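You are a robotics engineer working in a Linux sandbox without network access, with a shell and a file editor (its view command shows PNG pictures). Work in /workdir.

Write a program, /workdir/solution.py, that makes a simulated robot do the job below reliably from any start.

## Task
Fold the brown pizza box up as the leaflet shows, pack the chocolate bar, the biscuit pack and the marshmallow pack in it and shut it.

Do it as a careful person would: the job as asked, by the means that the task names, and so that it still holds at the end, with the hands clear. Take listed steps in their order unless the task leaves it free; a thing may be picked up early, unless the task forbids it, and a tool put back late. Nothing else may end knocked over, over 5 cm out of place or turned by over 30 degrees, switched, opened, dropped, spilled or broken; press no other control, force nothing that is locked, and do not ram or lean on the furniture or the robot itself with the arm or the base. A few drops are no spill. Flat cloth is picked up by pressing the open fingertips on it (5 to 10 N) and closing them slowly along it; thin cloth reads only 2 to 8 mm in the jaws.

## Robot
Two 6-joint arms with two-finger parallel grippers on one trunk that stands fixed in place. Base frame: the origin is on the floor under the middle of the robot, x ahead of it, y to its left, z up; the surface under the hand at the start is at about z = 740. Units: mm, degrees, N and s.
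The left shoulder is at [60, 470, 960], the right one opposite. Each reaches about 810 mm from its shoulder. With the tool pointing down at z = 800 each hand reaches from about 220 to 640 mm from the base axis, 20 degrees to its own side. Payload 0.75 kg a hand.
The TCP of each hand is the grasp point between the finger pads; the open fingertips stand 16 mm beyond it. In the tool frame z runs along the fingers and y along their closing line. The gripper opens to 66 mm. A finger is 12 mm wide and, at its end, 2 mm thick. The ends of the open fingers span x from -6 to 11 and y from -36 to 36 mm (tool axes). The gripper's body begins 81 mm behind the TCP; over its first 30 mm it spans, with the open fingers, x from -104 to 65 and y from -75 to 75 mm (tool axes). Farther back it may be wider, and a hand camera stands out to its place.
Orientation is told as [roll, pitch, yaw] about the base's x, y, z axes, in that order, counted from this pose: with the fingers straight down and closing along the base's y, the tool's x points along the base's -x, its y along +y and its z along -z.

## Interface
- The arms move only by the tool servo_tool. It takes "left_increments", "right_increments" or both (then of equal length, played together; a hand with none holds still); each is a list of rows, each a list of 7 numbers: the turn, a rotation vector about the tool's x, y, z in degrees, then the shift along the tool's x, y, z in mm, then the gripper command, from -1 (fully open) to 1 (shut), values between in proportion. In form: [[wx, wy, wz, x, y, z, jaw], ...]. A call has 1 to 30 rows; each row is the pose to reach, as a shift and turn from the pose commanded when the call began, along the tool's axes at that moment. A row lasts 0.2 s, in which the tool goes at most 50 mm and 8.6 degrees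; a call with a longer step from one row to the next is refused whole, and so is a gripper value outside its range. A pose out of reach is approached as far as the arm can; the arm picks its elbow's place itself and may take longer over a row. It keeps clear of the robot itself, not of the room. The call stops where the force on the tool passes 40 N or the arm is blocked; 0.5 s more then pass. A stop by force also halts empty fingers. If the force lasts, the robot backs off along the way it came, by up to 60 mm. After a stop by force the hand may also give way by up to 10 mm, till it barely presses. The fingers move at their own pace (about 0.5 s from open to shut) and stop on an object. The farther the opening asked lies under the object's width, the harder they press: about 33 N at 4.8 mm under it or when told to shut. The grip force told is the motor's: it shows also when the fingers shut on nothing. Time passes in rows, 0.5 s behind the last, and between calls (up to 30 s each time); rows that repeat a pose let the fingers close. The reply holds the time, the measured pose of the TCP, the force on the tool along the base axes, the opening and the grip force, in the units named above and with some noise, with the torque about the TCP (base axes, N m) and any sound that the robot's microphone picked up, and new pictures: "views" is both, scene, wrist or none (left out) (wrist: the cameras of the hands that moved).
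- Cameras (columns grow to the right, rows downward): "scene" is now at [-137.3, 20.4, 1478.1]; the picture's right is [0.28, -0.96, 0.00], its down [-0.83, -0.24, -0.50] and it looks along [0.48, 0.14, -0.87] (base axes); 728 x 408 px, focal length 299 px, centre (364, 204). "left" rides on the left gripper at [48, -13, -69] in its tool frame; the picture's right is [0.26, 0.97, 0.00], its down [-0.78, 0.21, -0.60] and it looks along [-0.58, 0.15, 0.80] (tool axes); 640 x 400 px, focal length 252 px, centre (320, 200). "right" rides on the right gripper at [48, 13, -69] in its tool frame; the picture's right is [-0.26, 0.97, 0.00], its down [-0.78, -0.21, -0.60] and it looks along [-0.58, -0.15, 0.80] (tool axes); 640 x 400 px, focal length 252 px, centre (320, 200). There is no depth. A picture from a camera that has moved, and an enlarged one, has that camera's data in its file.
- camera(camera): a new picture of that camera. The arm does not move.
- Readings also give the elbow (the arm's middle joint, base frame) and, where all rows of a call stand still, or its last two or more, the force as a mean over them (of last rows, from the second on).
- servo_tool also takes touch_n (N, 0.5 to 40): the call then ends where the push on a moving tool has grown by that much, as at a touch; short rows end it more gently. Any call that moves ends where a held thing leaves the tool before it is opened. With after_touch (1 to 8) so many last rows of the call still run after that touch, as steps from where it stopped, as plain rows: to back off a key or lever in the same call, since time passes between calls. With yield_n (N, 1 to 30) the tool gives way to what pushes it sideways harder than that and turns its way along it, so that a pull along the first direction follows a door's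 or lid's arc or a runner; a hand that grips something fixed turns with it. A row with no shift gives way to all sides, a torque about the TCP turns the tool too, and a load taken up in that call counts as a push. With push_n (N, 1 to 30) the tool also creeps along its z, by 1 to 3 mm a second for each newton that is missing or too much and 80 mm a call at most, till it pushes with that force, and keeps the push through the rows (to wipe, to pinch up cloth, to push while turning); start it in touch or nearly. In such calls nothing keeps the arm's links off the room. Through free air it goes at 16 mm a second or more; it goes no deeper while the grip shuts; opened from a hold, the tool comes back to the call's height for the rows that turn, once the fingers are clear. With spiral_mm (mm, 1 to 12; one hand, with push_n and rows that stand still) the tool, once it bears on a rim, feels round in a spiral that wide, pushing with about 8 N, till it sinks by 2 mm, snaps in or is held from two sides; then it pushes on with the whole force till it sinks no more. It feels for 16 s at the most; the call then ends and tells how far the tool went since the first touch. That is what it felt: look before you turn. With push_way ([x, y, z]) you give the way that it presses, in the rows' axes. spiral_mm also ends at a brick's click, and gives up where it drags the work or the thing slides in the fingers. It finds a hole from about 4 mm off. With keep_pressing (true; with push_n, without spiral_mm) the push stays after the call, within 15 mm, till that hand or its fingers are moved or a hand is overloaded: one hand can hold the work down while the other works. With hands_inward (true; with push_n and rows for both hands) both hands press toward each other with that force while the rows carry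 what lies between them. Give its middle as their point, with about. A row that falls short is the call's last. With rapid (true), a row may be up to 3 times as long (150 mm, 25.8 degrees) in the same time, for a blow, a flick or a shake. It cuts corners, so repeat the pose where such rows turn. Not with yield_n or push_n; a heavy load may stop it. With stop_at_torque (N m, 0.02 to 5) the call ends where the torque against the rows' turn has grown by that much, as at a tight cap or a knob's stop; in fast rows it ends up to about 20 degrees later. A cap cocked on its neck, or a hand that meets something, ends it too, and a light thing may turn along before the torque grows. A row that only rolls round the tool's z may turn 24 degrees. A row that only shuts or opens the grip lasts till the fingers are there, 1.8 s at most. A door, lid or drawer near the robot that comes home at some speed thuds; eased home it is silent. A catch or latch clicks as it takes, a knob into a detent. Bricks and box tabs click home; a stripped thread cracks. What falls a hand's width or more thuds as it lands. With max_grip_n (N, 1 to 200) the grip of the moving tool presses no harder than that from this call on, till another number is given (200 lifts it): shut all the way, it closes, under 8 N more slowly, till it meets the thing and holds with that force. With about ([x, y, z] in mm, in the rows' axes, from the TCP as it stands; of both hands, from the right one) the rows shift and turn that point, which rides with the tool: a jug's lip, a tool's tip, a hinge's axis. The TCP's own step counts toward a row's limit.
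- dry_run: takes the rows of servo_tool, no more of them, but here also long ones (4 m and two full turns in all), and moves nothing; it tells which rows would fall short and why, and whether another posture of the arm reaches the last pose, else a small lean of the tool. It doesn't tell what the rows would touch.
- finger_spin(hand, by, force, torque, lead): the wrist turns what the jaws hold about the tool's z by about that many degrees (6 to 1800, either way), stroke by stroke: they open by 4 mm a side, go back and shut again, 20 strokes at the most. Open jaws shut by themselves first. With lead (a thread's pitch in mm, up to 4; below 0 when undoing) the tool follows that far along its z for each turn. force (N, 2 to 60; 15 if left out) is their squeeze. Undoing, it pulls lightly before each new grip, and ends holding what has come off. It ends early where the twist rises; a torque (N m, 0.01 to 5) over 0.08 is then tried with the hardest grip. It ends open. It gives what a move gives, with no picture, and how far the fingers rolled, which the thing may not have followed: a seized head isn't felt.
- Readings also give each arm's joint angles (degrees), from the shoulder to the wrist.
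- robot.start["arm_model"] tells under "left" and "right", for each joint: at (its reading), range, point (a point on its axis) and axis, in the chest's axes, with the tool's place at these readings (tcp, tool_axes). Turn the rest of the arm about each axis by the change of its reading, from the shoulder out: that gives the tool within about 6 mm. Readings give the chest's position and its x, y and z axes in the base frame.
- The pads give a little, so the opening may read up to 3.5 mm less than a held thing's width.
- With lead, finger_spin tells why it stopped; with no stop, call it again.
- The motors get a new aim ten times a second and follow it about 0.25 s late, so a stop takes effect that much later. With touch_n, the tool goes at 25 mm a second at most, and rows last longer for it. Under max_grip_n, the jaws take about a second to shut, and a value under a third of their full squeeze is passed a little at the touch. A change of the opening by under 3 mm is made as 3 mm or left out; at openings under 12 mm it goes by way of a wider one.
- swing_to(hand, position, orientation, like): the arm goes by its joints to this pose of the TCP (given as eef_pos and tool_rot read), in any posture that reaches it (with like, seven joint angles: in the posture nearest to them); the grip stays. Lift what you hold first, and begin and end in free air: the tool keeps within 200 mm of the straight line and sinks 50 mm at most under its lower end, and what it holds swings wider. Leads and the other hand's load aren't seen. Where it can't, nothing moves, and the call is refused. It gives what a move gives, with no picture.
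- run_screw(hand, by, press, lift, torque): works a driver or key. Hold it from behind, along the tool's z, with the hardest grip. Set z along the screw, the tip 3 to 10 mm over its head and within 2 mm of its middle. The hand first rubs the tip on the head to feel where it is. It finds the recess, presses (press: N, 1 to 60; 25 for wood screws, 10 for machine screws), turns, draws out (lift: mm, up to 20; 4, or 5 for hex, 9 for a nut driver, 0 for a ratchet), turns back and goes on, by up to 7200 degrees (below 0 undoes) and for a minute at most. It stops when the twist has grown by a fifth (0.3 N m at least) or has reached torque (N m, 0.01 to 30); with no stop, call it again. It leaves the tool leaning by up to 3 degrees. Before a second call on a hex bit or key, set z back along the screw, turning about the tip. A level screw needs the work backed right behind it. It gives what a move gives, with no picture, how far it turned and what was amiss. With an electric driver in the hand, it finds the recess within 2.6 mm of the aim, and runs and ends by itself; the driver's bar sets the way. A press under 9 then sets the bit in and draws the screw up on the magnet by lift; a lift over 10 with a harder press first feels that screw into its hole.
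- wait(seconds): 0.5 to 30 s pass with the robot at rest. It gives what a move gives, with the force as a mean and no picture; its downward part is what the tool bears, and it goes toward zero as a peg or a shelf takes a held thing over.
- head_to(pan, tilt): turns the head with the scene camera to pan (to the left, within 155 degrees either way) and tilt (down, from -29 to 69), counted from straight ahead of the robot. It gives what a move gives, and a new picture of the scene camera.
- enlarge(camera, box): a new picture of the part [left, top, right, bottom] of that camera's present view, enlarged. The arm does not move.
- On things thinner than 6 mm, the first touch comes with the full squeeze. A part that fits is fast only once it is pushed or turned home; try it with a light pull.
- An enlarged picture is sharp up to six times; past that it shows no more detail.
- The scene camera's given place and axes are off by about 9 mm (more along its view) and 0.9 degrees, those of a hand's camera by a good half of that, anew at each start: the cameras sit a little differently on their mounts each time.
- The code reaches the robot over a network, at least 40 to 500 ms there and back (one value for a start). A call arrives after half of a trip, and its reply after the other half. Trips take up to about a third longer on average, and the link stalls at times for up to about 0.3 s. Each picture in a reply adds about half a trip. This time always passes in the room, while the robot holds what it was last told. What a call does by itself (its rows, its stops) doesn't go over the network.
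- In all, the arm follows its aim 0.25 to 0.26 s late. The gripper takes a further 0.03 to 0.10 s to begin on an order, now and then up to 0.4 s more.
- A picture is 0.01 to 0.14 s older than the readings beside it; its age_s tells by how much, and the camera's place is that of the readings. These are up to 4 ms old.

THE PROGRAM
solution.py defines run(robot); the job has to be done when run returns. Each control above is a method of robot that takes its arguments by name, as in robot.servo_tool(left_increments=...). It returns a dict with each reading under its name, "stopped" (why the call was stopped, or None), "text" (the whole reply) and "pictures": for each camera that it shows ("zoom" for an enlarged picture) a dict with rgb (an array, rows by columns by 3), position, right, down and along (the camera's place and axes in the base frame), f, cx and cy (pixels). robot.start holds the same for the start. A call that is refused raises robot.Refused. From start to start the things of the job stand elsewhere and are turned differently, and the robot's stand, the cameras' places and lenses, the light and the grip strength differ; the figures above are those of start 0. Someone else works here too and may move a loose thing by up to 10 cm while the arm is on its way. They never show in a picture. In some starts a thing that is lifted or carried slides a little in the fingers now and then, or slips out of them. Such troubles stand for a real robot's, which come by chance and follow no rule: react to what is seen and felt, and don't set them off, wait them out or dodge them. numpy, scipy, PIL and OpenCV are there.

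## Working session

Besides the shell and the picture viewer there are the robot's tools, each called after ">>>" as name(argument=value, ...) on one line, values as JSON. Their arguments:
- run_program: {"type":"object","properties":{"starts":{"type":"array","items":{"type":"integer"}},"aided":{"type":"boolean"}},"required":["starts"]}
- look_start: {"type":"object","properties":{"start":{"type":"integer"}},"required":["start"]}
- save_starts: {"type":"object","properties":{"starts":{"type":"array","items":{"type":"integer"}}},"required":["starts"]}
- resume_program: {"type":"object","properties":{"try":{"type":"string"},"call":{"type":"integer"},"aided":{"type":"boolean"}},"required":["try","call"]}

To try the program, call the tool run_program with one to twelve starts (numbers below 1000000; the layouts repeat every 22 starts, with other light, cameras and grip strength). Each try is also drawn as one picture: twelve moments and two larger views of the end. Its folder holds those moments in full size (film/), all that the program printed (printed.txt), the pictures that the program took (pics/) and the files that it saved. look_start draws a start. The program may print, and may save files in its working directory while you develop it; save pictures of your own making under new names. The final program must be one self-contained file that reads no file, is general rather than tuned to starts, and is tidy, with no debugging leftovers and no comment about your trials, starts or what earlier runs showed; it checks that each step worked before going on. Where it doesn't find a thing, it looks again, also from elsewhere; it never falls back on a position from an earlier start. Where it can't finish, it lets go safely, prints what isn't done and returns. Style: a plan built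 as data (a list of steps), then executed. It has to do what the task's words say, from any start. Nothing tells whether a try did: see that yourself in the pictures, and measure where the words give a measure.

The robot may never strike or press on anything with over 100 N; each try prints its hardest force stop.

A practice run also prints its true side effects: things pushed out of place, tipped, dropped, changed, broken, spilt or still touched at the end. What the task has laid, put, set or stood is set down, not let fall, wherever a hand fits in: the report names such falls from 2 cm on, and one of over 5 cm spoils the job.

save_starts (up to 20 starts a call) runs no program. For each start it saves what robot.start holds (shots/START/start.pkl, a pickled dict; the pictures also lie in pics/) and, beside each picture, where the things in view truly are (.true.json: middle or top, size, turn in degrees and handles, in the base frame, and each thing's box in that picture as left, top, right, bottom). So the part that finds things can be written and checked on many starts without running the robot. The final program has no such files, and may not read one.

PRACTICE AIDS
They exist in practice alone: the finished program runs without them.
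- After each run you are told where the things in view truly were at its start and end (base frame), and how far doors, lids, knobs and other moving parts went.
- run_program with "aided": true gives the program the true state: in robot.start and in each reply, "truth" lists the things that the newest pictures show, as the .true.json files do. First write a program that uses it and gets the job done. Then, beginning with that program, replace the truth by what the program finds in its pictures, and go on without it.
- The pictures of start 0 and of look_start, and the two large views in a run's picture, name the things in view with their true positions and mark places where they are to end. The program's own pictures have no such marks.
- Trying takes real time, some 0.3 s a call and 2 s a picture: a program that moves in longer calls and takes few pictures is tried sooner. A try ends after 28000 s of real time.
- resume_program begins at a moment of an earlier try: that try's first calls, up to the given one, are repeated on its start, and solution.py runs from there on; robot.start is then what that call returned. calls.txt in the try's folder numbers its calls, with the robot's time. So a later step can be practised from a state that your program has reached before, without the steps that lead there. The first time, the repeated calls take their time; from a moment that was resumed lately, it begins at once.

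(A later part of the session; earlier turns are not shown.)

```bash
cd /workdir && cat src/a_head.py src/b_arm.py
```

```text
"""Folds a pizza box from its flat blank, packs three packs in it and shuts it.

Lengths are in mm, angles in degrees, forces in N. The box frame has its origin on the table under the
middle of the box's floor, Y toward the lid, X toward the box's right side and Z up.
"""
import re
from itertools import product

import cv2
import numpy as np
from scipy.spatial.transform import Rotation

TABLE = 740.
HANDS = ('left', 'right')
X, Y, Z = np.eye(3)


class Failed(Exception):
    """A step could not be done."""


class Stopped(Failed):
    """A move ended early."""


def unit(v):
    return np.asarray(v, float) / np.linalg.norm(v)


def turn(vector):
    """The rotation matrix of a rotation vector."""
    return cv2.Rodrigues(np.radians(np.asarray(vector, float)))[0]


def turn_of(R):
    return np.degrees(Rotation.from_matrix(R).as_rotvec())


def frame(z, y):
    """Tool axes with the fingers along z, closing as nearly along y as that allows."""
    z = unit(z)
    y = unit(y - z * (y @ z))
    return np.c_[np.cross(y, z), y, z]


def wrap(angle):
    return (angle + 180) % 360 - 180


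# ---------------------------------------------------------------------------------------------- arms

SHOULDER = {'left': np.array([60., 470, 960]), 'right': np.array([60., -470, 960])}
PLATE = 170., 880.                                      # front edge and top of the plate that bears the arms
UPPER_ARM, FOREARM, HAND = 305.9, 300., 199.8
DOWN = np.diag([-1., 1, -1])
FLANGE = np.array([[0., 0, 1], [0, 1, 0], [-1, 0, 0]])
STIFFNESS = np.array([3.2, 7., 4.6, 1.1, 1.9, .6])      # N m per degree
PLAY = np.array([.13, .71, .37, .12, .16, .15])         # how far friction keeps each joint behind its aim
TIP_X, TIP_Z = 3.7, 16.5                                # middle of a fingertip's edge in the tool frame


def joints_of(hand, p, R):
    """Joint angles of the elbow-up posture."""
    W = p - HAND * R[:, 2] - SHOULDER[hand]
    D = min(np.linalg.norm(W), UPPER_ARM + FOREARM - 1)
    rise = np.arctan2(W[2], np.hypot(*W[:2])) + np.arccos((UPPER_ARM ** 2 + D * D - FOREARM ** 2) / (2 * UPPER_ARM * D))
    bend = np.arccos((D * D - UPPER_ARM ** 2 - FOREARM ** 2) / (2 * UPPER_ARM * FOREARM))
    q = np.degrees([np.arctan2(W[1], W[0]), -rise, bend])
    Q = (turn(Z * q[0]) @ turn(Y * (q[1] + q[2]))).T @ R @ FLANGE.T
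    wrist = [np.arctan2(Q[1, 0], -Q[2, 0]), np.arccos(np.clip(Q[0, 0], -1, 1)), np.arctan2(Q[0, 1], Q[0, 2])]
    return np.r_[q, np.degrees(wrist)]


def chain(hand, q):
    """The tool's place and axes, and a point and the axis of each joint."""
    p, R, points, axes = SHOULDER[hand], np.eye(3), [], []
    for angle, axis, length in zip(q, (Z, Y, Y, X, Y, X), (0, UPPER_ARM, FOREARM, 0, 0, HAND)):
        R = R @ turn(axis * angle)
        points.append(p)
        axes.append(R @ axis)
        p = p + length * R[:, 0]
    return p, R @ FLANGE, np.array(points), np.array(axes)


def block(low, high):
    return np.array([[x, y, z] for x in (low[0], high[0]) for y in (low[1], high[1]) for z in (low[2], high[2])], float)


def gripper_blocks(lens):
    return [block((-32, -75, -115), (28, 75, -81)), block((-32, -30, -230), (32, 30, -115)),
            block((-108, -24, -150), (-30, 24, -98)), block((30, lens - 12, -100), (66, lens + 12, -62))]


BLOCKS = {'left': gripper_blocks(-13), 'right': gripper_blocks(13)}
GRIPPER = {hand: np.vstack(BLOCKS[hand]) for hand in HANDS}
SKIN = {hand: np.vstack([(part[:, None] + part).reshape(-1, 3) / 2 for part in BLOCKS[hand]]) for hand in HANDS}


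def arm_hulls(hand, q, width):
    """The arm as convex pieces, each given by its corners (base frame)."""
    p, R, points, _ = chain(hand, q)
    parts = [np.vstack([block((-2, s * width / 2, 17), (9.5, s * (width / 2 + 1), 17)),
                        block((-26, s * width / 2, -81), (35, s * (width / 2 + 28), -45))]) for s in (-1, 1)]
    link = block((-38,) * 3, (38,) * 3)
    return ([part @ R.T + p for part in parts + BLOCKS[hand]]
            + [np.vstack([link + points[k], link + points[k + 1]]) for k in (1, 2)])


def read_pose(reply, hand):
    return (np.array(reply[hand + '_eef_pos'], float),
            Rotation.from_euler('xyz', reply[hand + '_tool_rot'], degrees=True).as_matrix() @ DOWN)
```

```bash
cd /workdir && cat src/c_card.py src/d_eye.py
```

```text
# ------------------------------------------------------------------------------------------ the blank

def mirror(points, sx=1, sy=1):
    return [(x * sx, y * sy) for x, y in points]


def across(*points):
    return list(points) + mirror(points[::-1], -1)


CARD = 3.
SIDES = {'right': 1, 'left': -1}
EAR = [(94.5, 93.2), (141.1, 93.2), (141.1, 132), (131.3, 152.4), (94.5, 152.4)]
WING = [(87.3, 151.5), (103.5, 161), (118.5, 177), (127, 192), (130.5, 207), (130.5, 306.5), (87.3, 323)]
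TAB = [(34, -201), (67.5, -201), (66.5, -206), (35, -206)]
# Each panel: the panel it hangs on, a point of its crease, the way it lies from there, its flat outlines.
# The floor's angle is how far the tray is rocked up about the back wall's crease.
PANELS = {
    'floor': (None, (0, 96.7), (0, -1), [across((93, -96.6), (93, 96.7))]),
    'front': ('floor', (0, -96.6), (0, -1), [across((93.5, -96.6), (93.5, -147.7))]),
    'rim': ('front', (0, -147.7), (0, -1), [across((89.5, -147.7), (89.5, -154.2))]),
    'inner': ('rim', (0, -154.2), (0, -1), [across((89.4, -154.2), (86.8, -202.3)), TAB, mirror(TAB, -1)]),
    'back': ('floor', (0, 96.7), (0, 1), [across((92.5, 96.7), (92.5, 147.5))]),
    'lid': ('back', (0, 147.5), (0, 1), [across((87.3, 147.5), (87.3, 331))]),
    'flap': ('lid', (0, 331), (0, 1), [across((83.2, 331), (71, 372.7))])}
for _side, _sign in SIDES.items():
    PANELS[_side + ' side'] = ('floor', (91.5 * _sign, 0), (_sign, 0),
                               [mirror([(91.5, -93.2), (143, -93.2), (143, 93.2), (91.5, 93.2)], _sign)])
    PANELS[_side + ' front ear'] = (_side + ' side', (0, -93.2), (0, -1), [mirror(EAR, _sign, -1)])
    PANELS[_side + ' back ear'] = (_side + ' side', (0, 93.2), (0, 1), [mirror(EAR, _sign)])
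    PANELS[_side + ' wing'] = ('lid', (87.3 * _sign, 0), (_sign, 0), [mirror(WING, _sign)])
NAMES = list(PANELS)
# A stretch of the cut edge that faces up when a panel stands: its ends on the flat blank.
CUT_EDGES = {}
for _side, _sign in SIDES.items():
    for _part, _ends in (('side', [(143, -85), (143, 85)]), ('front ear', [(141.1, -103), (141.1, -131)]),
                         ('back ear', [(141.1, 103), (141.1, 131)]), ('wing', [(130.5, 210), (130.5, 303)])):
        CUT_EDGES[f'{_side} {_part}'] = mirror(_ends, _sign)
SWING = {name: (-60, 110) for name in NAMES if 'ear' in name} | {'lid': (-25, 95), 'back': (0, 95), 'front': (0, 95), 'rim': (0, 95)}
OUTLINES = [(i, np.array(points, float)) for i, name in enumerate(NAMES) for points in PANELS[name][3]]


def panel_frames(angles):
    """For each panel, the rotation and shift from the flat blank to the box frame (angles: one a panel)."""
    R, t = {None: np.eye(3)}, {None: np.zeros(3)}
    for (name, (parent, crease, way, _)), angle in zip(PANELS.items(), angles):
        crease, fold = np.array([*crease, CARD / 2]), turn(np.array([way[1], -way[0], 0]) * angle)
        R[name], t[name] = R[parent] @ fold, R[parent] @ (crease - fold @ crease) + t[parent]
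    return np.array([R[name] for name in NAMES]), np.array([t[name] for name in NAMES])


def card_hulls(frames):
    return [np.vstack([np.c_[points, np.full(len(points), z)] for z in (0, CARD)]) @ frames[0][i].T + frames[1][i]
            for i, points in OUTLINES]


def edge_samples(step=5.):
    """Points on the edges of both faces of each panel: their panels, flat places and edge directions."""
    rows = []
    for i, points in OUTLINES:
        for a, b in zip(points, np.roll(points, -1, 0)):
            count = max(1, int(np.linalg.norm(b - a) / step))
            rows += [[i, *(a + (k + .5) / count * (b - a)), z, *unit(b - a), 0] for k in range(count) for z in (0, CARD)]
    rows = np.array(rows)
    return rows[:, 0].astype(int), rows[:, 1:4], rows[:, 4:]


EDGE_PANEL, EDGE_POINT, EDGE_WAY = edge_samples()


def place(frames, panels, points):
    return np.einsum('nij,nj->ni', frames[0][panels], points) + frames[1][panels]


def on_panel(name, point, angles):
    """Where a point of the flat blank lies when the creases named stand at these angles."""
    return place(panel_frames([angles.get(k, 0.) for k in NAMES]), [NAMES.index(name)], np.array([point], float))[0]


# Each pack: its length, width and height, and the range of its hue (blue over red, counted from the card's).
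PACKS = {'chocolate bar': ((125, 40, 17), (.36, 9)), 'biscuit pack': ((125, 42, 22), (-9, .12)),
         'marshmallow pack': ((125, 44, 22), (.12, .36))}


def pack_hull(name, pose, height=0.):
    length, width, tall = PACKS[name][0]
    return block((-length / 2, -width / 2, 0), (length / 2, width / 2, tall)) @ turn(Z * pose[2]).T + [*pose[:2], TABLE + height]


def finger_samples():
    """Points on the outline of the open fingertips (tool frame), edge directions and points inside."""
    rows = []
    for s in (-1, 1):
        near, far = np.array([8.8, 33.3 * s, 17.]), np.array([-1.5, 33.3 * s, 17.])
        for start, way, spots in ((near, far - near, np.linspace(.2, .8, 6)),
                                  (far, np.array([-.14, 0, -1]), np.linspace(2, 10, 5)),
                                  (near, np.array([.2, .46 * s, -1]), np.linspace(2, 14, 7))):
            rows += [[start + u * way, unit(way), (near + far) / 2 - 10 * Z] for u in spots]
    return np.array(rows).transpose(1, 0, 2)


FINGER_POINT, FINGER_WAY, FINGER_INSIDE = finger_samples()


# --------------------------------------------------------------------------------------------- seeing

class View:
    """A picture with its camera's data (a hand camera's in the tool frame) and the readings of the arms."""

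    def __init__(self, camera, picture, reply):
        self.camera, self.rgb = camera, np.asarray(picture['rgb'])
        self.size = np.array(self.rgb.shape[1::-1])
        self.f, self.centre = picture['f'], np.array([picture['cx'], picture['cy']]) - .5
        self.p = np.array(picture['position'], float)
        self.C = Rotation.from_matrix(np.c_[picture['right'], picture['down'], picture['along']]).as_matrix()
        self.q = {hand: joints_of(hand, *read_pose(reply, hand)) for hand in HANDS}
        self.widths = {hand: reply[hand + '_grip_width'] for hand in HANDS}
        self.open = camera in HANDS and self.widths[camera] > 65.3
        if camera in HANDS:
            p, R = read_pose(reply, camera)
            self.p, self.C = R.T @ (self.p - p), R.T @ self.C
        self.smooth = cv2.GaussianBlur(self.rgb.astype(np.float32), (0, 0), .8) + 6
        red, self.green, blue = cv2.split(self.smooth)
        self.redness, self.blueness = np.log(red / self.green), np.log(blue / self.green)
        self.brown = 2 * red - self.green - blue
        self.tone = np.clip(np.minimum(self.redness, -.04 - self.blueness) / .08, -1, 1)    # 1 on card, -1 off it
        self.hidden = np.zeros(2 * self.size[::-1], np.uint8)

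    def project(self, pose, points):
        d = (points - pose[0]) @ pose[1]
        return self.centre + self.f * d[..., :2] / np.maximum(d[..., 2:], 1)

    def normals(self, pose, points, ways):
        uv = self.project(pose, points)
        n = (self.project(pose, points + .2 * ways) - uv)[:, ::-1] * [1, -1]
        return uv, n / (np.linalg.norm(n, axis=1)[:, None] + 1e-9)

    @staticmethod
    def sample(image, uv):
        uv = np.float32(uv)
        return cv2.remap(image, uv[..., 0], uv[..., 1], cv2.INTER_LINEAR)

    def profiles(self, image, uv, n, steps):
        line = uv[:, None] + n[:, None] * steps[:, None]
        return np.mean([self.sample(image, line + o * n[:, None, ::-1] * [1, -1]) for o in (-1.5, 0, 1.5)], 0)

    def silhouette(self, pose, hulls):
        """Convex pieces as this camera should see them, drawn at twice the picture's size."""
        mask = np.zeros(2 * self.size[::-1], np.uint8)
        for Q in hulls:
            depth = (Q - pose[0]) @ pose[1][:, 2] - 20
            a, b = np.nonzero((depth[:, None] > 0) & (depth <= 0))
            Q = np.vstack([Q[depth > 0], Q[a] + (Q[b] - Q[a]) * (depth[a] / (depth[a] - depth[b]))[:, None]])
            if len(Q) > 2:
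                cv2.fillConvexPoly(mask, cv2.convexHull(np.int32(self.project(pose, Q) * 8 + 2)), 1, shift=2)
        return mask

    def card_edges(self, pose, frames, reach):
        """Matches the outline of the blank with steps from card to table: samples, normals, places found."""
        mask, points = self.silhouette(pose, card_hulls(frames)), place(frames, EDGE_PANEL, EDGE_POINT)
        uv, n = self.normals(pose, points, place(frames, EDGE_PANEL, EDGE_POINT + EDGE_WAY) - points)

        def covered(d, mask=mask):
            at = np.clip(np.round((uv + n * d) * 2 + .5), 0, 2 * self.size - 1).astype(int)
            return mask[at[:, 1], at[:, 0]] > 0
        n *= np.where(covered(3), -1, 1)[:, None]
        seen = np.nonzero(((points - pose[0]) @ pose[1][:, 2] > 30) & (uv > 6).all(1) & (uv < self.size - 7).all(1)
                          & covered(-2) & ~(covered(1) | covered(3) | covered(5) | covered(0, self.hidden)))[0]
        uv, n, self.expected = uv[seen], n[seen], len(seen)
        if not len(seen):
            return seen, n, uv
        steps = np.arange(-reach - 4, reach + 4.1, .5)
        tone = self.profiles(self.tone, uv, n, steps)
        total, k, rows = np.cumsum(tone, 1), np.arange(8, len(steps) - 8), np.arange(len(seen))
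        score = np.minimum(total[:, k - 1] - total[:, k - 8], total[:, k] - total[:, k + 7]) / 7
        score *= (tone[:, k] > 0) & (tone[:, k + 1] <= 0)
        best = np.argmax((score > .2) * (1.5 - abs(steps[k]) / reach + .3 * score), 1)
        uv = uv + n * steps[k[best], None]
        fall = -np.diff(self.profiles(self.brown, uv, n, np.arange(-4, 3.1, .5)))
        fall = np.maximum(fall - .4 * fall.max(1)[:, None], 0) + 1e-6
        uv += n * (fall @ np.arange(-3.75, 3, .5) / fall.sum(1))[:, None]
        found = (score[rows, best] > .2) & (self.sample(self.hidden, 2 * uv[None])[0] == 0)
        return seen[found], n[found], uv[found]

    def finger_normals(self, mount):
        uv, n = self.normals(mount, FINGER_POINT, FINGER_WAY)
        return uv, n * np.sign(((uv - self.project(mount, FINGER_INSIDE)) * n).sum(1))[:, None]

    def finger_edges(self, mount, reach=4):
        uv, n = self.finger_normals(mount)
        steps = np.arange(-reach - 1, reach + 1.1, .25)
        light = self.profiles(self.green, uv, n, steps)
        rise = light[:, 8:] - light[:, :-8]
        weight = np.maximum(rise - .6 * rise.max(1)[:, None], 0)
        shift = (weight * steps[4:-4]).sum(1) / (weight.sum(1) + 1e-9)
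        found = np.nonzero(rise.max(1) > 25)[0]
        return found, n[found], (uv + n * shift[:, None])[found]

    def find_fingers(self):
        """The shift of the camera on its mount at which the open fingertips are where the picture has them."""
        n = self.finger_normals((self.p, self.C))[1]
        grid = np.stack(np.meshgrid(*[np.arange(-r, r + .1) for r in (12, 11, 18)]), -1).reshape(-1, 1, 3)
        uv = self.project((self.p, self.C), FINGER_POINT - grid)
        light = np.log(self.green)
        contrast = np.clip(self.sample(light, uv + 2.5 * n) - self.sample(light, uv - 2.5 * n), -.6, .6)
        return grid[contrast.mean(1).argmax(), 0]


class Eye:
    """One running estimate, with its covariance, of all that the pictures tell.

    It holds the scene camera's error, each arm's joint offsets and camera mount, the pose of the box
    and the angle of each crease.
    """
    ERROR = {'scene': np.arange(0, 6), 'left': np.arange(6, 18), 'right': np.arange(18, 30)}
    BOX, ANGLES = np.arange(30, 33), np.arange(33, 33 + len(NAMES))

    def __init__(self):
        arm = [1.2, .7, .7, 2, 2, 2, 4, 4, 7, .4, .4, .4]
        spread = np.array([6, 6, 12, .7, .7, .7] + 2 * arm + [.01] * (3 + len(NAMES)))
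        self.x, self.P = np.zeros(len(spread)), np.diag(spread ** 2)
        self.mounted, self.limp, self.card = set(), set(), {}

    def state(self):
        return self.x.copy(), self.P.copy(), set(self.mounted)

    def restore(self, state):
        self.x, self.P, self.mounted = (part.copy() for part in state)

    def offsets(self, hand):
        return self.x[self.ERROR[hand][:6]]

    def box(self, x=None):
        cx, cy, yaw = (self.x if x is None else x)[self.BOX]
        return np.array([cx, cy, TABLE]), turn(Z * yaw)

    def box_hulls(self):
        origin, B = self.box()
        return [hull @ B.T + origin for hull in card_hulls(panel_frames(self.x[self.ANGLES]))]

    def index(self, name):
        return self.ANGLES[NAMES.index(name)]

    def angle(self, name):
        return self.x[self.index(name)]

    def doubt(self, name):
        return self.P[self.index(name), self.index(name)] ** .5

    def expect(self, name, angle, spread):
        self.forget([self.index(name)], [angle], [spread])

    def forget(self, indices, values, spreads):
        self.x[indices], self.P[indices], self.P[:, indices] = values, 0, 0
        self.P[indices, indices] = np.square(spreads)

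    def loosen(self, shift, yaw):
        """Allows for the box, and the panels that hang in the air, having moved."""
        self.P[self.BOX, self.BOX] += np.square([shift, shift, yaw])
        for name in self.limp:
            self.P[self.index(name), self.index(name)] += 25

    def slacken(self, hand):
        """Allows for an arm's joint offsets having changed with its posture."""
        joints = self.ERROR[hand][:6]
        self.P[joints, joints] += np.square([.15, .15, .15, .4, .4, .4])

    def mount(self, view, x):
        e = x[self.ERROR[view.camera]]
        return view.p + e[6:9], turn(e[9:]) @ view.C

    def camera(self, view, x=None):
        """Where the camera of a view truly is, in the base frame."""
        x = self.x if x is None else x
        e = x[self.ERROR[view.camera]]
        if view.camera == 'scene':
            return view.p + view.C @ e[:3], view.C @ turn(e[3:])
        (p, R), (pm, C) = chain(view.camera, view.q[view.camera] + e[:6])[:2], self.mount(view, x)
        return p + R @ pm, R @ C

    def scene(self, view, x):
        """The camera in the box frame and the panels' frames; x ends with this picture's own small error."""
        (p, C), (origin, B) = self.camera(view, x), self.box(x)
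        return (B.T @ (p + x[-6:-3] - origin), B.T @ turn(x[-3:]) @ C), panel_frames(x[self.ANGLES])

    def hide_arms(self, view):
        hulls = [hull for hand in HANDS for k, hull in enumerate(arm_hulls(hand, view.q[hand] + self.offsets(hand), view.widths[hand]))
                 if hand != view.camera or k < 2] + [block((0, -600, PLATE[1] - 10), (PLATE[0], 600, PLATE[1]))]
        view.hidden = cv2.dilate(view.silhouette(self.camera(view), hulls), np.ones((17, 17)))

    def update(self, view, reaches=(14, 8, 4, 3)):
        """Fits the estimate to a picture; gives the share of the box's outline that matches."""
        if view.open and view.camera not in self.mounted:
            self.forget(self.ERROR[view.camera][6:9], view.find_fingers(), [2, 2, 3])
            self.mounted.add(view.camera)
        self.hide_arms(view)
        own = np.array([.3] * 3 + [.1] * 3) * (1 if view.camera in HANDS else .1)
        prior = np.r_[self.x, np.zeros(6)]
        known = np.diag(np.r_[self.x * 0, own ** -2])
        known[:-6, :-6] = np.linalg.inv(self.P)
        x, free = prior.copy(), np.r_[self.ERROR[view.camera], self.BOX, self.ANGLES, -6:0]
        for reach in reaches:
            seen, normal, goal = view.card_edges(*self.scene(view, x), reach)
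            tips = view.finger_edges(self.mount(view, x)) if view.open else None

            def misses(x):
                pose, frames = self.scene(view, x)
                miss = ((view.project(pose, place(frames, EDGE_PANEL[seen], EDGE_POINT[seen])) - goal) * normal).sum(1)
                if tips:
                    uv = view.project(self.mount(view, x), FINGER_POINT[tips[0]])
                    miss = np.r_[miss, ((uv - tips[2]) * tips[1]).sum(1)]
                return miss
            start, first = x, misses(x)
            J = np.zeros((len(first), len(x)))
            for i in free:
                J[:, i] = (misses(x + .01 * np.eye(len(x))[i]) - first) / .01
            for scale in np.geomspace(reach / 2, max(reach / 6, .7), 5):
                miss = first + J @ (x - start)
                weight = (1 + (miss / scale) ** 2) ** -2 / (6.3 * scale)
                A = known + J.T @ (J * weight[:, None])
                x = x - np.linalg.solve(A, J.T @ (weight * miss) + known @ (x - prior))
        self.x, self.P = x[:-6], np.linalg.inv(A)[:-6, :-6]
        share = (abs(miss[:len(seen)]) < 1.5).sum() / max(10, view.expected)
        self.share = share  # DEV
        card = (view.silhouette(self.camera(view), self.box_hulls()) > view.hidden)[::2, ::2] & (view.tone > .5)
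        if share > .4 and card.sum() > 2000:
            self.card[view.camera] = np.median(view.redness[card]), np.median(view.blueness[card])
        self.last = view, x, goal, miss[:len(seen)]  # DEV
        return share

    def calibrate(self, views):
        """Fits pictures from the two hands in turn, three times over; gives their shares, a column for each hand."""
        spread = self.P.copy()
        for k, view in enumerate(views):
            self.update(view, (14, 8, 4, 3) if k > 1 else (36, 24, 14, 8, 4, 3))
        for order in (-1, 1):
            self.P = spread.copy()
            shares = [self.update(view) for view in views[::order]]
        return np.reshape(shares, (-1, 2))

    def flutes(self, view, name, angles):
        """The angle, among these, at which the panel's cut edge shows its flutes best; None if it shows at none."""
        ends = np.c_[CUT_EDGES[name], [CARD / 2] * 2]
        points = np.linspace(*ends, int(np.linalg.norm(ends[1] - ends[0])))
        light, x, ripple = np.log(view.smooth.sum(2)), np.r_[self.x, np.zeros(6)], []
        for x[self.index(name)] in angles:
            pose, frames = self.scene(view, x)
            uv = view.project(pose, place(frames, [NAMES.index(name)] * len(points), points))[None]
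            line, seen = view.sample(light, uv)[0], view.sample(view.hidden, 2 * uv)[0] == 0
            swing = np.minimum(abs(line - cv2.blur(line, (1, 9))[:, 0]), .2)
            ripple.append((swing * seen).sum() / max(seen.sum(), 20))
        ripple = np.array(ripple)
        weight = np.maximum(ripple - .6 * ripple.max(), 0) * (abs(angles - angles[ripple.argmax()]) < 8)
        self.ripple = ripple  # DEV
        if ripple.max() > max(.055, 4 * np.median(ripple)):
            return weight @ angles / weight.sum()

    def overlap(self, view, x):
        """How much of the box's outline, as it should be seen, is filled with card."""
        pose, frames = self.scene(view, np.r_[x, np.zeros(6)])
        return (view.tone * (view.silhouette(pose, card_hulls(frames)) > view.hidden)[::2, ::2]).sum()

    def search(self, view, names, shift):
        """Tries the box in many places and these creases at many angles, for a start from which a fit succeeds."""
        self.hide_arms(view)
        steps = [([self.index(name)], np.arange(*SWING.get(name, (-5, 125)), 5.)[:, None], 0) for name in names]
        if {'back', 'lid'} <= set(names):
            steps.insert(0, ([self.index('back'), self.index('lid')], np.mgrid[0:91:10, -10:91:10].reshape(2, -1).T, 0))
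        steps += [([i], np.linspace(-span, span, 13)[:, None], 1) for i, span in zip(self.BOX, (shift, shift, shift / 4))]
        for _ in range(3):
            for i, values, relative in steps:
                tries = np.tile(self.x, (len(values) + 1, 1))
                tries[1:, i] = values + relative * self.x[i]
                self.x = max(tries, key=lambda x: self.overlap(view, x) - view.f / 2400 * abs(x[i] - self.x[i]).sum())
        for name in names:
            self.expect(name, self.angle(name), max(5, self.doubt(name)))

    def table_map(self, view, image, height=0., cell=4.):
        """A picture laid on the table: rows along the base's x from 100, columns along y from -600."""
        x, y = np.meshgrid(np.arange(100, 900, cell), np.arange(-600, 600, cell), indexing='ij')
        return view.sample(image, view.project(self.camera(view), np.dstack([x, y, x * 0 + TABLE + height])))

    def find_box(self, view, turns):
        """Seeks the box all over the table, folded as it is thought to be and turned by these angles; gives the fit, up to 1."""
        self.hide_arms(view)
        card = (view.redness > 0) & (view.redness < .33) & (view.blueness < -.1) & (view.blueness > -.55)
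        seen = self.table_map(view, np.float32((card * 1. - (view.redness < -.1)) * (view.hidden[::2, ::2] == 0)), CARD)
        lens, hulls = self.camera(view)[0] - self.box()[0] - CARD * Z, card_hulls(panel_frames(self.x[self.ANGLES]))
        best = (-np.inf,)
        for yaw in self.x[self.BOX[2]] + turns:
            shape = np.zeros((201, 201), np.uint8)
            for hull in hulls:
                rays = hull @ turn(Z * yaw).T - CARD * Z - lens
                shadow = lens[:2] - rays[:, :2] * lens[2] / rays[:, 2:]
                cv2.fillConvexPoly(shape, cv2.convexHull(np.int32(np.round(shadow[:, ::-1] / 4 + 100))), 1)
            kernel = np.float32(2. * shape - cv2.dilate(shape, np.ones((9, 9))))
            score = cv2.filter2D(seen, -1, kernel, borderType=cv2.BORDER_CONSTANT) / abs(kernel).sum()
            row, column = np.unravel_index(score.argmax(), score.shape)
            best = max(best, (score.max(), 100 + 4 * row, -600 + 4 * column, yaw))
        self.forget(self.BOX, best[1:], [20, 20, 4])
        return best[0]

    def pack_colour(self, view, name, inside=False):
        """For each pixel on the table or inside the tray: 1 if it has the colour of that pack, -1 if that of the ground, else 0."""
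        self.hide_arms(view)
        red, blue = view.redness - self.card[view.camera][0], view.blueness - self.card[view.camera][1]
        (low, high), (origin, B) = PACKS[name][1], self.box()
        if inside:
            ground = abs(blue - red) < .1
            shown = view.silhouette(self.camera(view), [block((-89, -89, 54), (89, 89, 54)) @ B.T + origin]) > 0
        else:
            ground = (red < -.14) & (red + blue < 0)
            shown = cv2.dilate(view.silhouette(self.camera(view), self.box_hulls()), np.ones((7, 7))) == 0
        colour = np.where(ground, -1, (low < blue - red) & (blue - red < high) & (red > -.12))
        return np.float32(colour * (shown > view.hidden)[::2, ::2])

    def seek_pack(self, view, name, inside=False):
        """The place that is most like that pack: x, y, yaw."""
        seen, best = self.table_map(view, self.pack_colour(view, name, inside), 12), (-np.inf,)
        grid = np.dstack(np.mgrid[-24:25, -24:25]) * 4.
        for yaw in range(0, 180, 6):
            beyond = (abs(grid @ turn(Z * yaw)[:2, :2]) - np.array(PACKS[name][0][:2]) / 2).max(2)
            within, around = beyond < 0, (beyond > 10) & (beyond < 26)
            score = cv2.filter2D(seen, -1, np.float32(2 * within / within.sum() - around / around.sum()), borderType=cv2.BORDER_CONSTANT)
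            row, column = np.unravel_index(score.argmax(), score.shape)
            best = max(best, (score.max(), 100 + 4 * row, -600 + 4 * column, yaw))
        return np.array(best[1:], float)

    def fit_pack(self, view, name, pose=None, inside=False):
        """Shifts a pack's outline till it covers most of its colour; gives the pose and how well it fits, up to 1."""
        colour, camera = self.pack_colour(view, name, inside), self.camera(view)
        pose = self.seek_pack(view, name, inside) if pose is None else pose

        def cover(pose):
            mask = (view.silhouette(camera, [pack_hull(name, pose, CARD * inside)]) > view.hidden)[::2, ::2]
            return colour[mask].sum(), mask.sum()
        for step in (12, 8, 5, 3, 3, 2, 1, 1, .5):
            for way in (turn(Z * pose[2]) * [1, 1, .7]).T:
                pose = max((pose + k * step * way for k in (0, -1, 1)), key=lambda pose: cover(pose)[0])
        return pose, cover(pose)[0] / max(cover(pose)[1], 250)
```

```bash
cd /workdir && cat src/e_move.py src/g_plan.py
```

```text
# --------------------------------------------------------------------------------------------- moving

OPEN = 66.


def limited(last, pose):
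    """The pose, or as much of the way to it as one row can go."""
    step, twist = pose[0] - last[0], turn_of(pose[1] @ last[1].T)
    share = 1 / max(1, np.linalg.norm(step) / 49, np.linalg.norm(twist) / 8.4)
    return last[0] + share * step, turn(share * twist) @ last[1]


class Goal:
    """Where a hand is to be: its true pose, its opening and the force it is to exert (base frame).

    What is left out stays as it was. A goal marked free is reached by the joints instead of on a line.
    """

    def __init__(self, p=None, R=None, width=None, push=None, free=False):
        self.p, self.R, self.width, self.push, self.free = p, R, width, push, free

    def after(self, last):
        return Goal(*[getattr(last, k) if getattr(self, k) is None else getattr(self, k)
                      for k in ('p', 'R', 'width', 'push')], self.free)


class Arms:
    """Moves the hands to true poses, allowing for joint offsets, joint friction and softness."""

    def __init__(self, robot, eye):
        self.robot, self.eye, self.reply = robot, eye, robot.start
        self.goal, self.sent, self.q, self.way, self.clicks = {}, {}, {}, {}, 0
        for hand in HANDS:
            self.take_over(hand, min(OPEN, self.width(hand)))

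    def call(self, name, **arguments):
        reply = getattr(self.robot, name)(**arguments)
        DEV.called(reply)  # DEV
        if 'left_eef_pos' in reply:
            self.reply = reply
            self.clicks += ''.join(re.findall('heard.*', reply['text'])).count('click')
        return reply

    def width(self, hand):
        return self.reply[hand + '_grip_width']

    def grip(self, hand):
        return self.reply[hand + '_grasp_force']

    def force(self, hand):
        return np.array(self.reply[hand + '_contact_force'], float)

    def torque(self, hand):
        return np.array(self.reply[hand + '_wrist_torque'], float)

    def pose(self, hand):
        """Where the hand truly is."""
        return chain(hand, joints_of(hand, *read_pose(self.reply, hand)) + self.eye.offsets(hand))[:2]

    def take_over(self, hand, width):
        """Starts afresh from where the hand is read to be."""
        self.sent[hand] = read_pose(self.reply, hand)
        self.q[hand], self.way[hand] = joints_of(hand, *self.sent[hand]), np.zeros(6)
        self.goal[hand] = Goal(*self.pose(hand), width, np.zeros(3))

    def trim(self, hand):
        """In free air: takes what the hand lies off its goal into the next move."""
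        if DEV.fake: return  # DEV
        (p, R), (p_goal, R_goal) = read_pose(self.reply, hand), chain(hand, self.q[hand])[:2]
        self.sent[hand] = (self.sent[hand][0] + .8 * (p - p_goal), turn(.8 * turn_of(R @ R_goal.T)) @ self.sent[hand][1])

    def rows(self, hand, goals, speed, spin):
        rows, last = [], self.goal[hand]
        for goal in goals:
            goal = goal.after(last)
            if goal.free:
                qa, qb = joints_of(hand, last.p, last.R), joints_of(hand, goal.p, goal.R)

                def between(u):
                    return chain(hand, qa + u * (qb - qa))[:2]
            else:
                def between(u):
                    return last.p + u * (goal.p - last.p), turn(u * turn_of(goal.R @ last.R.T)) @ last.R
            poses = [between(u) for u in np.linspace(0, 1, 9)]
            count = 8 * max(max(np.linalg.norm(b[0] - a[0]) / speed, np.linalg.norm(turn_of(b[1] @ a[1].T)) / spin)
                            for a, b in zip(poses, poses[1:]))
            count = max(1, int(np.ceil(max(count, np.linalg.norm(goal.push - last.push) / 7) - 1e-3)))
            rows += [Goal(*between(u), goal.width, last.push + u * (goal.push - last.push))
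                     for u in np.arange(1, count + 1) / count]
            last = goal
        return rows

    def command(self, hand, goal):
        """The pose to ask for, so that the hand comes to its goal."""
        q = joints_of(hand, goal.p, goal.R) - self.eye.offsets(hand)
        self.way[hand] = np.clip(self.way[hand] * (not goal.push.any()) + wrap(q - self.q[hand]) / .1, -1, 1)
        self.q[hand] = q
        if DEV.fake: return goal.p, goal.R  # DEV
        p, _, points, axes = chain(hand, q)
        lead = PLAY * self.way[hand] + np.cross(axes, p - points) @ goal.push / 1000 / STIFFNESS
        lead[1] -= .23 + .0031 * (np.linalg.norm((p - SHOULDER[hand])[:2]) - 450)
        lead[4] -= .12
        return chain(hand, q + lead)[:2]

    def move(self, paths, speed=28., spin=6.5, views=None, carrying=False, **options):
        """Takes each hand named through its goals; a hand that presses on something keeps pressing."""
        paths = {hand: self.rows(hand, goals, speed, spin) for hand, goals in paths.items()}
        paths.update({hand: [goal] for hand, goal in self.goal.items() if hand not in paths and goal.push.any()})
        count = max(map(len, paths.values()))
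        for first in range(0, count, 30):
            arguments = dict(options, views=views) if views and first + 30 >= count else dict(options)
            for hand, rows in paths.items():
                (p0, R0), increments = self.sent[hand], []
                for k in range(first, min(count, first + 30)):
                    self.goal[hand] = goal = rows[min(k, len(rows) - 1)]
                    self.sent[hand] = p, R = limited(self.sent[hand], self.command(hand, goal))
                    increments.append(np.r_[turn_of(R0.T @ R), R0.T @ (p - p0), 1 - 2 * goal.width / OPEN].tolist())
                arguments[hand + '_increments'] = increments
            reply = self.call('servo_tool', **arguments)
            trouble = reply['stopped'] or ''.join(re.findall('.*out of reach.*', reply['text']))
            if trouble:
                row = re.search(r'row (\d+)', trouble)
                done = first + (int(row[1]) if row else 0)
                rest = {hand: rows[min(done, len(rows) - 1):] for hand, rows in paths.items()}
                for hand in paths:
                    self.take_over(hand, rest[hand][0].width)
                if carrying or not row or 'held thing' not in trouble:
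                    raise Stopped(f'a move ended early: {trouble}')
                return self.move(rest, speed, spin, views, **options)
        return reply

    def attempt(self, paths, **options):
        """A move that may well be stopped; tells whether it ran to its end."""
        try:
            return bool(self.move(paths, **options))
        except Stopped:
            return False



# ------------------------------------------------------------------------------------------- the plan

CLOSE, NEAR = (10, 14, 3.5), (14, 20, 20)               # how near its station the box has to be: x, y, yaw
TRIES = 4
TRIES = 3  # DEV
# Each step: what it does, how near its station the box is brought first (None: left where it is), action, arguments.
PLAN = [
    ('find the blank', None, Job.survey, ()),
    ('find where the hands truly are', None, Job.calibrate, ()),
    ('stand the right side up', CLOSE, Job.stand_side, ('right',)),
    ('stand the left side up', CLOSE, Job.stand_side, ('left',)),
    ('fold the right front ear in', CLOSE, Job.fold_ear, ('right', -1)),
    ('fold the left front ear in', CLOSE, Job.fold_ear, ('left', -1)),
    ('fold the right back ear in', CLOSE, Job.fold_ear, ('right', 1)),
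    ('fold the left back ear in', CLOSE, Job.fold_ear, ('left', 1)),
    ('raise the front wall', CLOSE, Job.raise_front, ()),
    ('roll the inner wall over and lock its tabs', None, Job.roll_inner, ()),
    ('crease the back wall and fold the flap', CLOSE, Job.raise_back, ()),
    ('fold the left wing', CLOSE, Job.stand_wing, ('left',)),
    ('fold the right wing', CLOSE, Job.stand_wing, ('right',)),
    ('raise the back wall', CLOSE, Job.lift_lid, ()),
    ('pack the chocolate bar', NEAR, Job.pack, ('chocolate bar', -42, -42)),
    ('pack the biscuit pack', None, Job.pack, ('biscuit pack', 20, -7)),
    ('pack the marshmallow pack', None, Job.pack, ('marshmallow pack', 51, 47)),
    ('shut the lid and tuck its flap in', None, Job.shut, ())]


def perform(robot, job, words, slack, action, arguments):
    """Does a step; after a failure the hands withdraw, the box is looked at anew and the step begins again."""
    for attempt in range(TRIES):
        try:
            if attempt and job.overview:
                job.recheck(*job.eye.limp)
            if slack:
                job.drag(np.array(slack) / (1.4 if attempt else 1))
            action(job, *arguments)
            return True
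        except (Failed, robot.Refused) as trouble:
            print(f'{words}: {trouble}')
            DEV.trouble(job)  # DEV
            job.withdraw()
    return False


def run(robot):
    job = Job(robot)
    for k, step in enumerate(PLAN):
        if not perform(robot, job, *step):
            print('Not done:', '; '.join(words for words, *_ in PLAN[k:]))
            return
    print('The box is folded, packed and shut.')
```

```bash
cd /workdir && sed -n 1,330p src/f_job.py
```

```text
# ---------------------------------------------------------------------------------------- the handwork

HOME = {'left': np.array([300., 380, 1000]), 'right': np.array([300., -400, 1050])}
OTHER = {'left': 'right', 'right': 'left'}
REST = np.zeros(3)
STATION = np.array([418., -44, 182])                    # where both arms reach all of the box: x, y, yaw
HEAD = (0, 55), (18, 52), (-15, 60)                     # pan and tilt from which the head looks, in turn
GRASP = 11.                                             # how deep a panel is pinched
BITE = 13.                                              # how far below its top a pack is gripped
PRIED = 18.                                             # the angle at which a panel stays after it has been pried up
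STRADDLE = 35.                                          # the opening with which the fingers span the flap's crease
# The way of the flap into the box: the lid's slope, the flap's angle and the fingertip's place on it; rows to get there.
TUCK = [((66.5, 80, 27), 12), ((68, 92, 27), 14), ((69.5, 103, 27), 16), ((74, 103, 26), 10),
        ((77, 103, 25), 5), ((80, 103, 25), 5), ((83, 103, 24), 5)]


def strain(hand, p, R):
    """How awkward a pose is for an arm: under 1 where it is well within reach."""
    q = joints_of(hand, p, R)
    reach = np.linalg.norm(p - HAND * R[:, 2] - SHOULDER[hand])
    body = GRIPPER[hand] @ R.T + p
    plate = np.minimum(PLATE[0] - body[:, 0], PLATE[1] - body[:, 2]).max()
    return max((reach - 520) / 65, (q[1] + 40) / 27, (abs(q[3]) - 90) / 60, (abs(q[5]) - 110) / 45, (abs(q[4] - 70) - 25) / 28,
               1.5 + plate / 20, 1.5 + (TABLE - body[:, 2].min()) / 20)


def apart(points, hand, goal):
    """How far some points keep from the body of a gripper."""
    points = (points - goal.p) @ goal.R
    return min(np.maximum(part[0] - points, points - part[-1]).max(1).min() for part in BLOCKS[hand])


def body(hand, goal):
    return SKIN[hand] @ goal.R.T + goal.p


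def low_corner(R):
    """The place on a fingertip's edge that comes down first, along the tool's x."""
    return 2.5 - 8.5 * np.clip(8 * R[2, 0], -1, 1)


def standoff(R, finger, normal, depth):
    """How far the low corner of a pad is from an upright panel that this finger touches, reaching so deep."""
    corners = np.array([[x + flare * h - low_corner(R), finger * thick * (2 + .4 * h), -h]
                        for x, flare in ((-6, -.3), (11, .3)) for thick in (0, 1) for h in (0, -depth / R[2, 2])])
    return -(corners @ R.T @ normal).min()


class Crease:
    """A level crease in the box frame: a point of it, the way its flat panel lies, the panel's length,
    and how far from upright a tool that pinches the panel has room to roll."""

    def __init__(self, name, point, out, length, most_roll=40):
        self.name, self.point, self.out, self.length = name, np.array([*point, CARD / 2]), out, length
        self.axis, self.most_roll = np.cross(out, Z), most_roll

    def turned(self, angle):
        return turn(self.axis * angle)

    def spot(self, angle, radius, outside=0.):
        """A point that turns with the panel, that far from the crease and that far off its middle plane."""
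        return self.point + self.turned(angle) @ (radius * self.out - outside * Z)


class Job:
    def __init__(self, robot):
        self.eye = Eye()
        self.arms = Arms(robot, self.eye)
        self.overview = self.view = None

    # ----- poses in the box frame

    def at(self, point, R, finger=0., width=None, push=None, free=False):
        """The goal that puts a fingertip at a point; finger is its place along the closing line."""
        origin, B = self.eye.box()
        return Goal(origin + B @ (point - R @ [low_corner(R), finger, TIP_Z]), B @ R, width,
                    None if push is None else B @ push, free)

    def home(self, hand):
        toward = unit((HOME[hand] - SHOULDER[hand]) * [1, 1, 0])
        return Goal(HOME[hand], frame(-Z, np.cross(Z, toward)), None, REST, free=True)

    def lifted(self, hand, height):
        goal = self.arms.goal[hand]
        return Goal(goal.p + Z * max(0, TABLE + height - goal.p[2]), push=REST)

    def relaxed(self, hand, opening):
        """The goal at which a hand stops pressing and opens by so much, without moving."""
        return Goal(*self.arms.pose(hand), min(OPEN, self.arms.width(hand) + opening), REST)

    # ----- looking

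    def take_in(self, camera, picture, search=None, **options):
        """Fits the estimate to a picture; gives the share of the box's outline that matches."""
        if DEV.fake: return 1  # DEV
        DEV.keep(self, camera, picture, dict(options, search=search))  # DEV
        self.view = View(camera, picture, self.arms.reply)
        if search:
            self.eye.search(self.view, *search)
        share = self.eye.update(self.view, **options)
        DEV.draw(self)  # DEV
        return share

    def turn_head(self, pan, tilt):
        reply = self.arms.call('head_to', pan=pan, tilt=tilt)
        self.overview = View('scene', reply['pictures']['scene'], reply)

    def zoom(self, points):
        """An enlarged picture from the head of the part of the room around these points."""
        view = self.overview
        uv = view.project(self.eye.camera(view), points)
        half = min(.49, ((np.ptp(uv, axis=0) / 2 + 10) / view.size).max()) * view.size
        middle = np.clip((uv.min(0) + uv.max(0)) / 2, half, view.size - half)
        return self.arms.call('enlarge', camera='scene', box=[int(v) for v in np.r_[middle - half, middle + half]])['pictures']['zoom']

    def look_from_head(self, names, shift):
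        picture = self.zoom(np.vstack(self.eye.box_hulls()))
        return self.take_in('scene', picture, names and (names, shift), reaches=(24, 14, 8, 4, 3))

    def seek_box(self, turns, names, before, share=0.):
        """Seeks the box all over the table, if need be with the head turned otherwise, for a better fit than it has."""
        best = share, self.eye.state()
        for pan, tilt in HEAD:
            self.eye.restore(before)
            self.turn_head(pan, tilt)
            self.eye.find_box(self.overview, turns)
            share = self.look_from_head([*self.eye.limp, *names], 12)
            DEV.state(self, 'sought')  # DEV
            if share > best[0]:
                best = share, self.eye.state()
            if best[0] > .45:
                return self.eye.restore(best[1])
        self.eye.restore(before)
        raise Failed('the box is not to be seen')

    def recheck(self, *names):
        """Follows the box, and the creases named, in a picture from the head; gives how far it has moved."""
        before, pose = self.eye.state(), self.eye.x[Eye.BOX]
        self.eye.loosen(6, 1.5)
        share = self.look_from_head(names, 24)
        if share < .6:
            self.seek_box(np.arange(-45, 46, 3), names, before, share)
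        return np.linalg.norm((self.eye.x[Eye.BOX] - pose) * [1, 1, 3])

    def glance(self, hand):
        """Follows the box in a picture from the head, and in the one that the last move brought from this hand."""
        picture = self.arms.reply['pictures'][hand]
        if self.recheck() > 25:
            raise Failed('the box has moved')
        before = self.eye.state()
        self.eye.slacken(hand)
        pose = self.arms.pose(hand)[0]  # DEV
        if self.take_in(hand, picture) < .6:
            DEV.log('poor hand fit', round(self.eye.share, 2))  # DEV
            self.eye.restore(before)
        if np.linalg.norm(self.arms.pose(hand)[0] - pose) > 2: DEV.log('hand off', hand, self.eye.box()[1].T @ (self.arms.pose(hand)[0] - pose), round(self.eye.share, 2))  # DEV

    def gauge(self, name, low=40, high=130):
        """The angle of a standing panel, by its cut edge in the last picture; where that does not show, the estimate."""
        if DEV.fake: return self.eye.angle(name)  # DEV
        angle = self.eye.flutes(self.view, name, np.arange(low, high, 1.))
        DEV.log('gauge', name, angle and round(angle, 1), round(self.eye.ripple.max(), 2), round(self.eye.angle(name), 1), DEV.true(name))  # DEV
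        if angle is not None:
            self.eye.expect(name, angle, 3)
        return self.eye.angle(name)

    # ----- getting ready

    def survey(self):
        """Finds the flat blank."""
        self.arms.move({hand: [self.lifted(hand, 260), self.home(hand), Goal(width=OPEN)] for hand in HANDS})
        if DEV.fake: return self.turn_head(0, 55), self.eye.forget(Eye.BOX, DEV.fake, [1, 1, 1])  # DEV
        self.eye.x[Eye.BOX] = STATION
        self.seek_box(np.arange(-180, 180, 3), [], self.eye.state())

    def calibrate(self):
        """Each hand looks at the flat blank in several postures, which tells where it truly is."""
        (origin, B), before, views = self.eye.box(), self.eye.state(), []
        for veer, lean, roll, height in ((0, 30, 0, 130), (40, 35, -30, 110), (-40, 35, 30, 110), (0, 25, 70, 90), (0, 25, -70, 90)):
            paths = {}
            for hand, spot in (('left', -130 * Y), ('right', 190 * Y)):
                spot = np.maximum(origin + B @ spot, [STATION[0], -np.inf, 0])
                toward = turn(Z * veer) @ unit((spot - SHOULDER[hand]) * [1, 1, 0])
                R = turn(np.cross(toward, Z) * lean) @ frame(-Z, np.cross(Z, toward)) @ turn(Z * roll)
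                sight = R @ [-.3, 0, 1]
                paths[hand] = [Goal(spot + sight * height / sight[2] * [.5, .5, 1], R, OPEN, free=True), Goal()]
            reply = self.arms.move(paths, views='wrist')
            if DEV.fake: continue  # DEV
            for hand in HANDS: DEV.keep(self, hand, reply['pictures'][hand], {})  # DEV
            views += [View(hand, reply['pictures'][hand], reply) for hand in HANDS]
        self.clear(*HANDS, height=200)
        if DEV.fake: return  # DEV
        shares = self.eye.calibrate(views)
        DEV.log('calibrated', np.int32(100 * shares.T).tolist(), *[self.eye.offsets(hand) for hand in HANDS])  # DEV
        if np.sort(shares, 0)[1].min() < .5 or self.recheck() > 5:
            self.eye.restore(before)
            raise Failed("the hands' pictures do not agree with the head's")

    # ----- holding and pinching

    def tool(self, lean, toward, closing):
        """Tool axes (box frame): fingers leaning from straight down toward a level direction."""
        return frame(turn(np.cross(toward, Z) * lean) @ -Z, closing)

    def cost(self, hand, goals):
        """Under 1 if all these goals are within reach and clear of everything."""
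        return max(max(strain(hand, goal.p, goal.R), 1.5 - self.room(hand, goal) / 16, .5) for goal in goals)

    def room(self, hand, goal):
        """How far the body of the gripper keeps from the card and from the other gripper."""
        (origin, B), other = self.eye.box(), self.arms.goal[OTHER[hand]]
        card = place(panel_frames(self.eye.x[Eye.ANGLES]), EDGE_PANEL, EDGE_POINT) @ B.T + origin
        return min(apart(card, hand, goal), apart(body(OTHER[hand], other), hand, goal) - 15,
                   apart(body(hand, goal), OTHER[hand], other) - 15)

    def go_over(self, hand, goal, height=150, check=False, **options):
        """Brings a hand through free air to a goal and trims it there; with check, sees that the box is still in place."""
        last = self.arms.goal[hand]
        if np.linalg.norm((goal.p - last.p)[:2]) < 15 and np.linalg.norm(turn_of(goal.R @ last.R.T)) < 10:
            height = 0
        above = Goal(goal.p + Z * max(0, TABLE + height - goal.p[2]), goal.R, goal.width, REST, free=True)
        routes = [[self.lifted(hand, height), Goal(above.p + back * unit(HOME[hand] - above.p), goal.R, goal.width, REST, free=True), above]
                  for back in (0, 80, 160)]
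        route = max(routes, key=lambda route: min(8, *[self.room(hand, row) for row in self.arms.rows(hand, route, 30, 12)[1:]]))
        self.arms.move({hand: route + [goal, Goal()]}, **options)
        self.arms.trim(hand)
        if check and self.recheck() > 25:
            raise Failed('the box has moved')

    def bear_down(self, hand, goal, force, start=2):
        """Sets a hand down and makes it press with that force."""
        near = [Goal(goal.p + start * Z, goal.R, goal.width, REST)] if start else []
        self.arms.move({hand: near + [Goal(goal.p, goal.R, goal.width, -force * Z), Goal(), Goal()]}, speed=6)
        self.press(hand, force)

    def press(self, hand, force):
        for _ in range(4):
            lack = force - self.arms.force(hand)[2]
            if abs(lack) < 2.5 or DEV.fake: break  # DEV
            if abs(lack) < 2.5:
                break
            self.arms.move({hand: [Goal(push=self.arms.goal[hand].push - np.clip(1.3 * lack, -8, 9) * Z), Goal(), Goal()]})

    def hold(self, hand, point, toward, force=20., later=lambda goal: goal):
        """Presses the box on the table with both open fingertips; later tells where a goal is yet to be taken."""
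        tools = [turn(Z * veer * toward[1]) @ self.tool(lean, toward, s * np.cross(Z, toward))
                 for lean in (15, 22, 30, 38, 45) for s in (1, -1) for veer in (0, 25)]
        R = min(tools, key=lambda R: self.cost(hand, [self.at(point, R), later(self.at(point, R))])
                + (GRIPPER[hand] @ R.T @ toward).max() / 100 + (1 + R[2, 2]) + abs(R[0, 2]) / 4)
        self.go_over(hand, self.at(point + 15 * Z, R, width=OPEN), check=True)
        self.bear_down(hand, self.at(point, R), force)
        DEV.hand(self, hand, f'hold {R[:, 2] * 10}')  # DEV

    def clear(self, *hands, height=170):
        self.arms.move({hand: [self.relaxed(hand, 0), self.lifted(hand, height), self.home(hand), Goal()] for hand in hands})
        for hand in hands:
            self.arms.trim(hand)

    def withdraw(self):
        """Lets go of whatever is held or pressed, and takes both hands clear."""
        arms = self.arms
        for hand in HANDS:
            arms.take_over(hand, min(OPEN, arms.width(hand)))
            p, R = arms.pose(hand)
            if p[2] < TABLE + 220:
                arms.attempt({hand: [Goal(), self.relaxed(hand, 16), Goal(), Goal(), Goal(p - 30 * R[:, 2] + 40 * Z)]}, speed=14)
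        arms.attempt({hand: [self.lifted(hand, 200), self.home(hand), Goal(width=OPEN)] for hand in HANDS})
        for hand in HANDS:
            arms.trim(hand)

    def drag(self, slack):
        """Slides the box to the station, unless it is that near, with the fingertips pressed on its floor and its flat lid."""
        arms, spots = self.arms, {'left': (np.array([0, 5 if self.eye.angle('right front ear') > 45 else -70, CARD]), Y)}
        if self.eye.angle('back') < 15:
            spots['right'] = np.array([-25, 215, CARD]), -Y

        def way():
            off = STATION - self.eye.x[Eye.BOX]
            return np.r_[off[:2], wrap(off[2]) * (len(spots) - 1)]

        def along(goal, share=1.):
            origin, T = self.eye.box()[0], turn(Z * share * way()[2])
            return Goal(origin + share * way() * [1, 1, 0] + T @ (goal.p - origin), T @ goal.R)

        def sliding(hand, share):
            """A fingertip that is pushed away from its shoulder digs in, so it is pressed less."""
            goal = along(arms.goal[hand], share)
            ahead = (goal.p - arms.goal[hand].p) / max(6, np.linalg.norm(goal.p - arms.goal[hand].p))
            goal.push = pressing[hand] + 4 * ahead + 5 * max(0, ahead @ unit(goal.p - SHOULDER[hand])) * Z
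            return goal
        for _ in range(4):
            if (abs(way()) < slack).all():
                return
            for hand, (point, toward) in spots.items():
                self.hold(hand, point, toward, 11, along)
            pressing = {hand: arms.goal[hand].push for hand in spots}
            for _ in range(5):
                shares = np.linspace(0, 1, 3 + int(np.linalg.norm(way() * [1, 1, 4]) / 7))[1:]
                moved = arms.attempt({hand: [sliding(hand, share) for share in shares] + [Goal()] for hand in spots})
                self.eye.forget(Eye.BOX, self.eye.x[Eye.BOX] + way() * (.8 if len(shares) > 5 else .4), [4, 4, 2])
                if DEV.fake: self.eye.x[Eye.BOX] += way()  # DEV
                self.recheck()
                DEV.log('dragged', way(), *[np.int32(arms.force(hand)) for hand in spots], *[arms.goal[hand].p - arms.pose(hand)[0] for hand in spots])  # DEV
                if not moved or (abs(way()) < (5, 6, 1.5)).all():
                    break
            self.clear(*spots)
            self.recheck()
            DEV.state(self, 'dragged')  # DEV
        raise Failed('the box could not be brought within reach')

    def outer(self, crease, base, point, roll, width, command=None, push=None):
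        """The goal that puts the finger on the outer side of a crease at a point, the tool rolled about it."""
        return self.at(point, crease.turned(roll) @ base, np.sign(base[:, 1] @ crease.out) * width / 2, command, push)

    def inner(self, crease, base, point, roll, width, command=None, push=None):
        return self.outer(crease, base, point, roll, -width, command, push)

    def seat(self, hand, crease, base, pin):
        """Sets the open fingers down astride a flat panel, the inner one pinning the card and the outer one
        just clear of the table; gives the roll at which that is so."""
        arms, roll, idle = self.arms, -3.3, self.arms.torque(hand)
        self.bear_down(hand, self.inner(crease, base, pin, roll, OPEN), 20)
        while roll < 2:
            B = self.eye.box()[1]
            closing = B.T @ arms.pose(hand)[1][:, 1]
            drop = -OPEN * closing[2] * np.sign(closing @ crease.out)
            if drop < 2.6 and (idle - arms.torque(hand)) @ B @ crease.axis > .02 * max(8, arms.force(hand)[2]):
                break
            roll += max(.5, drop - 3)
            arms.move({hand: [self.inner(crease, base, pin, roll, OPEN), Goal()]})
```

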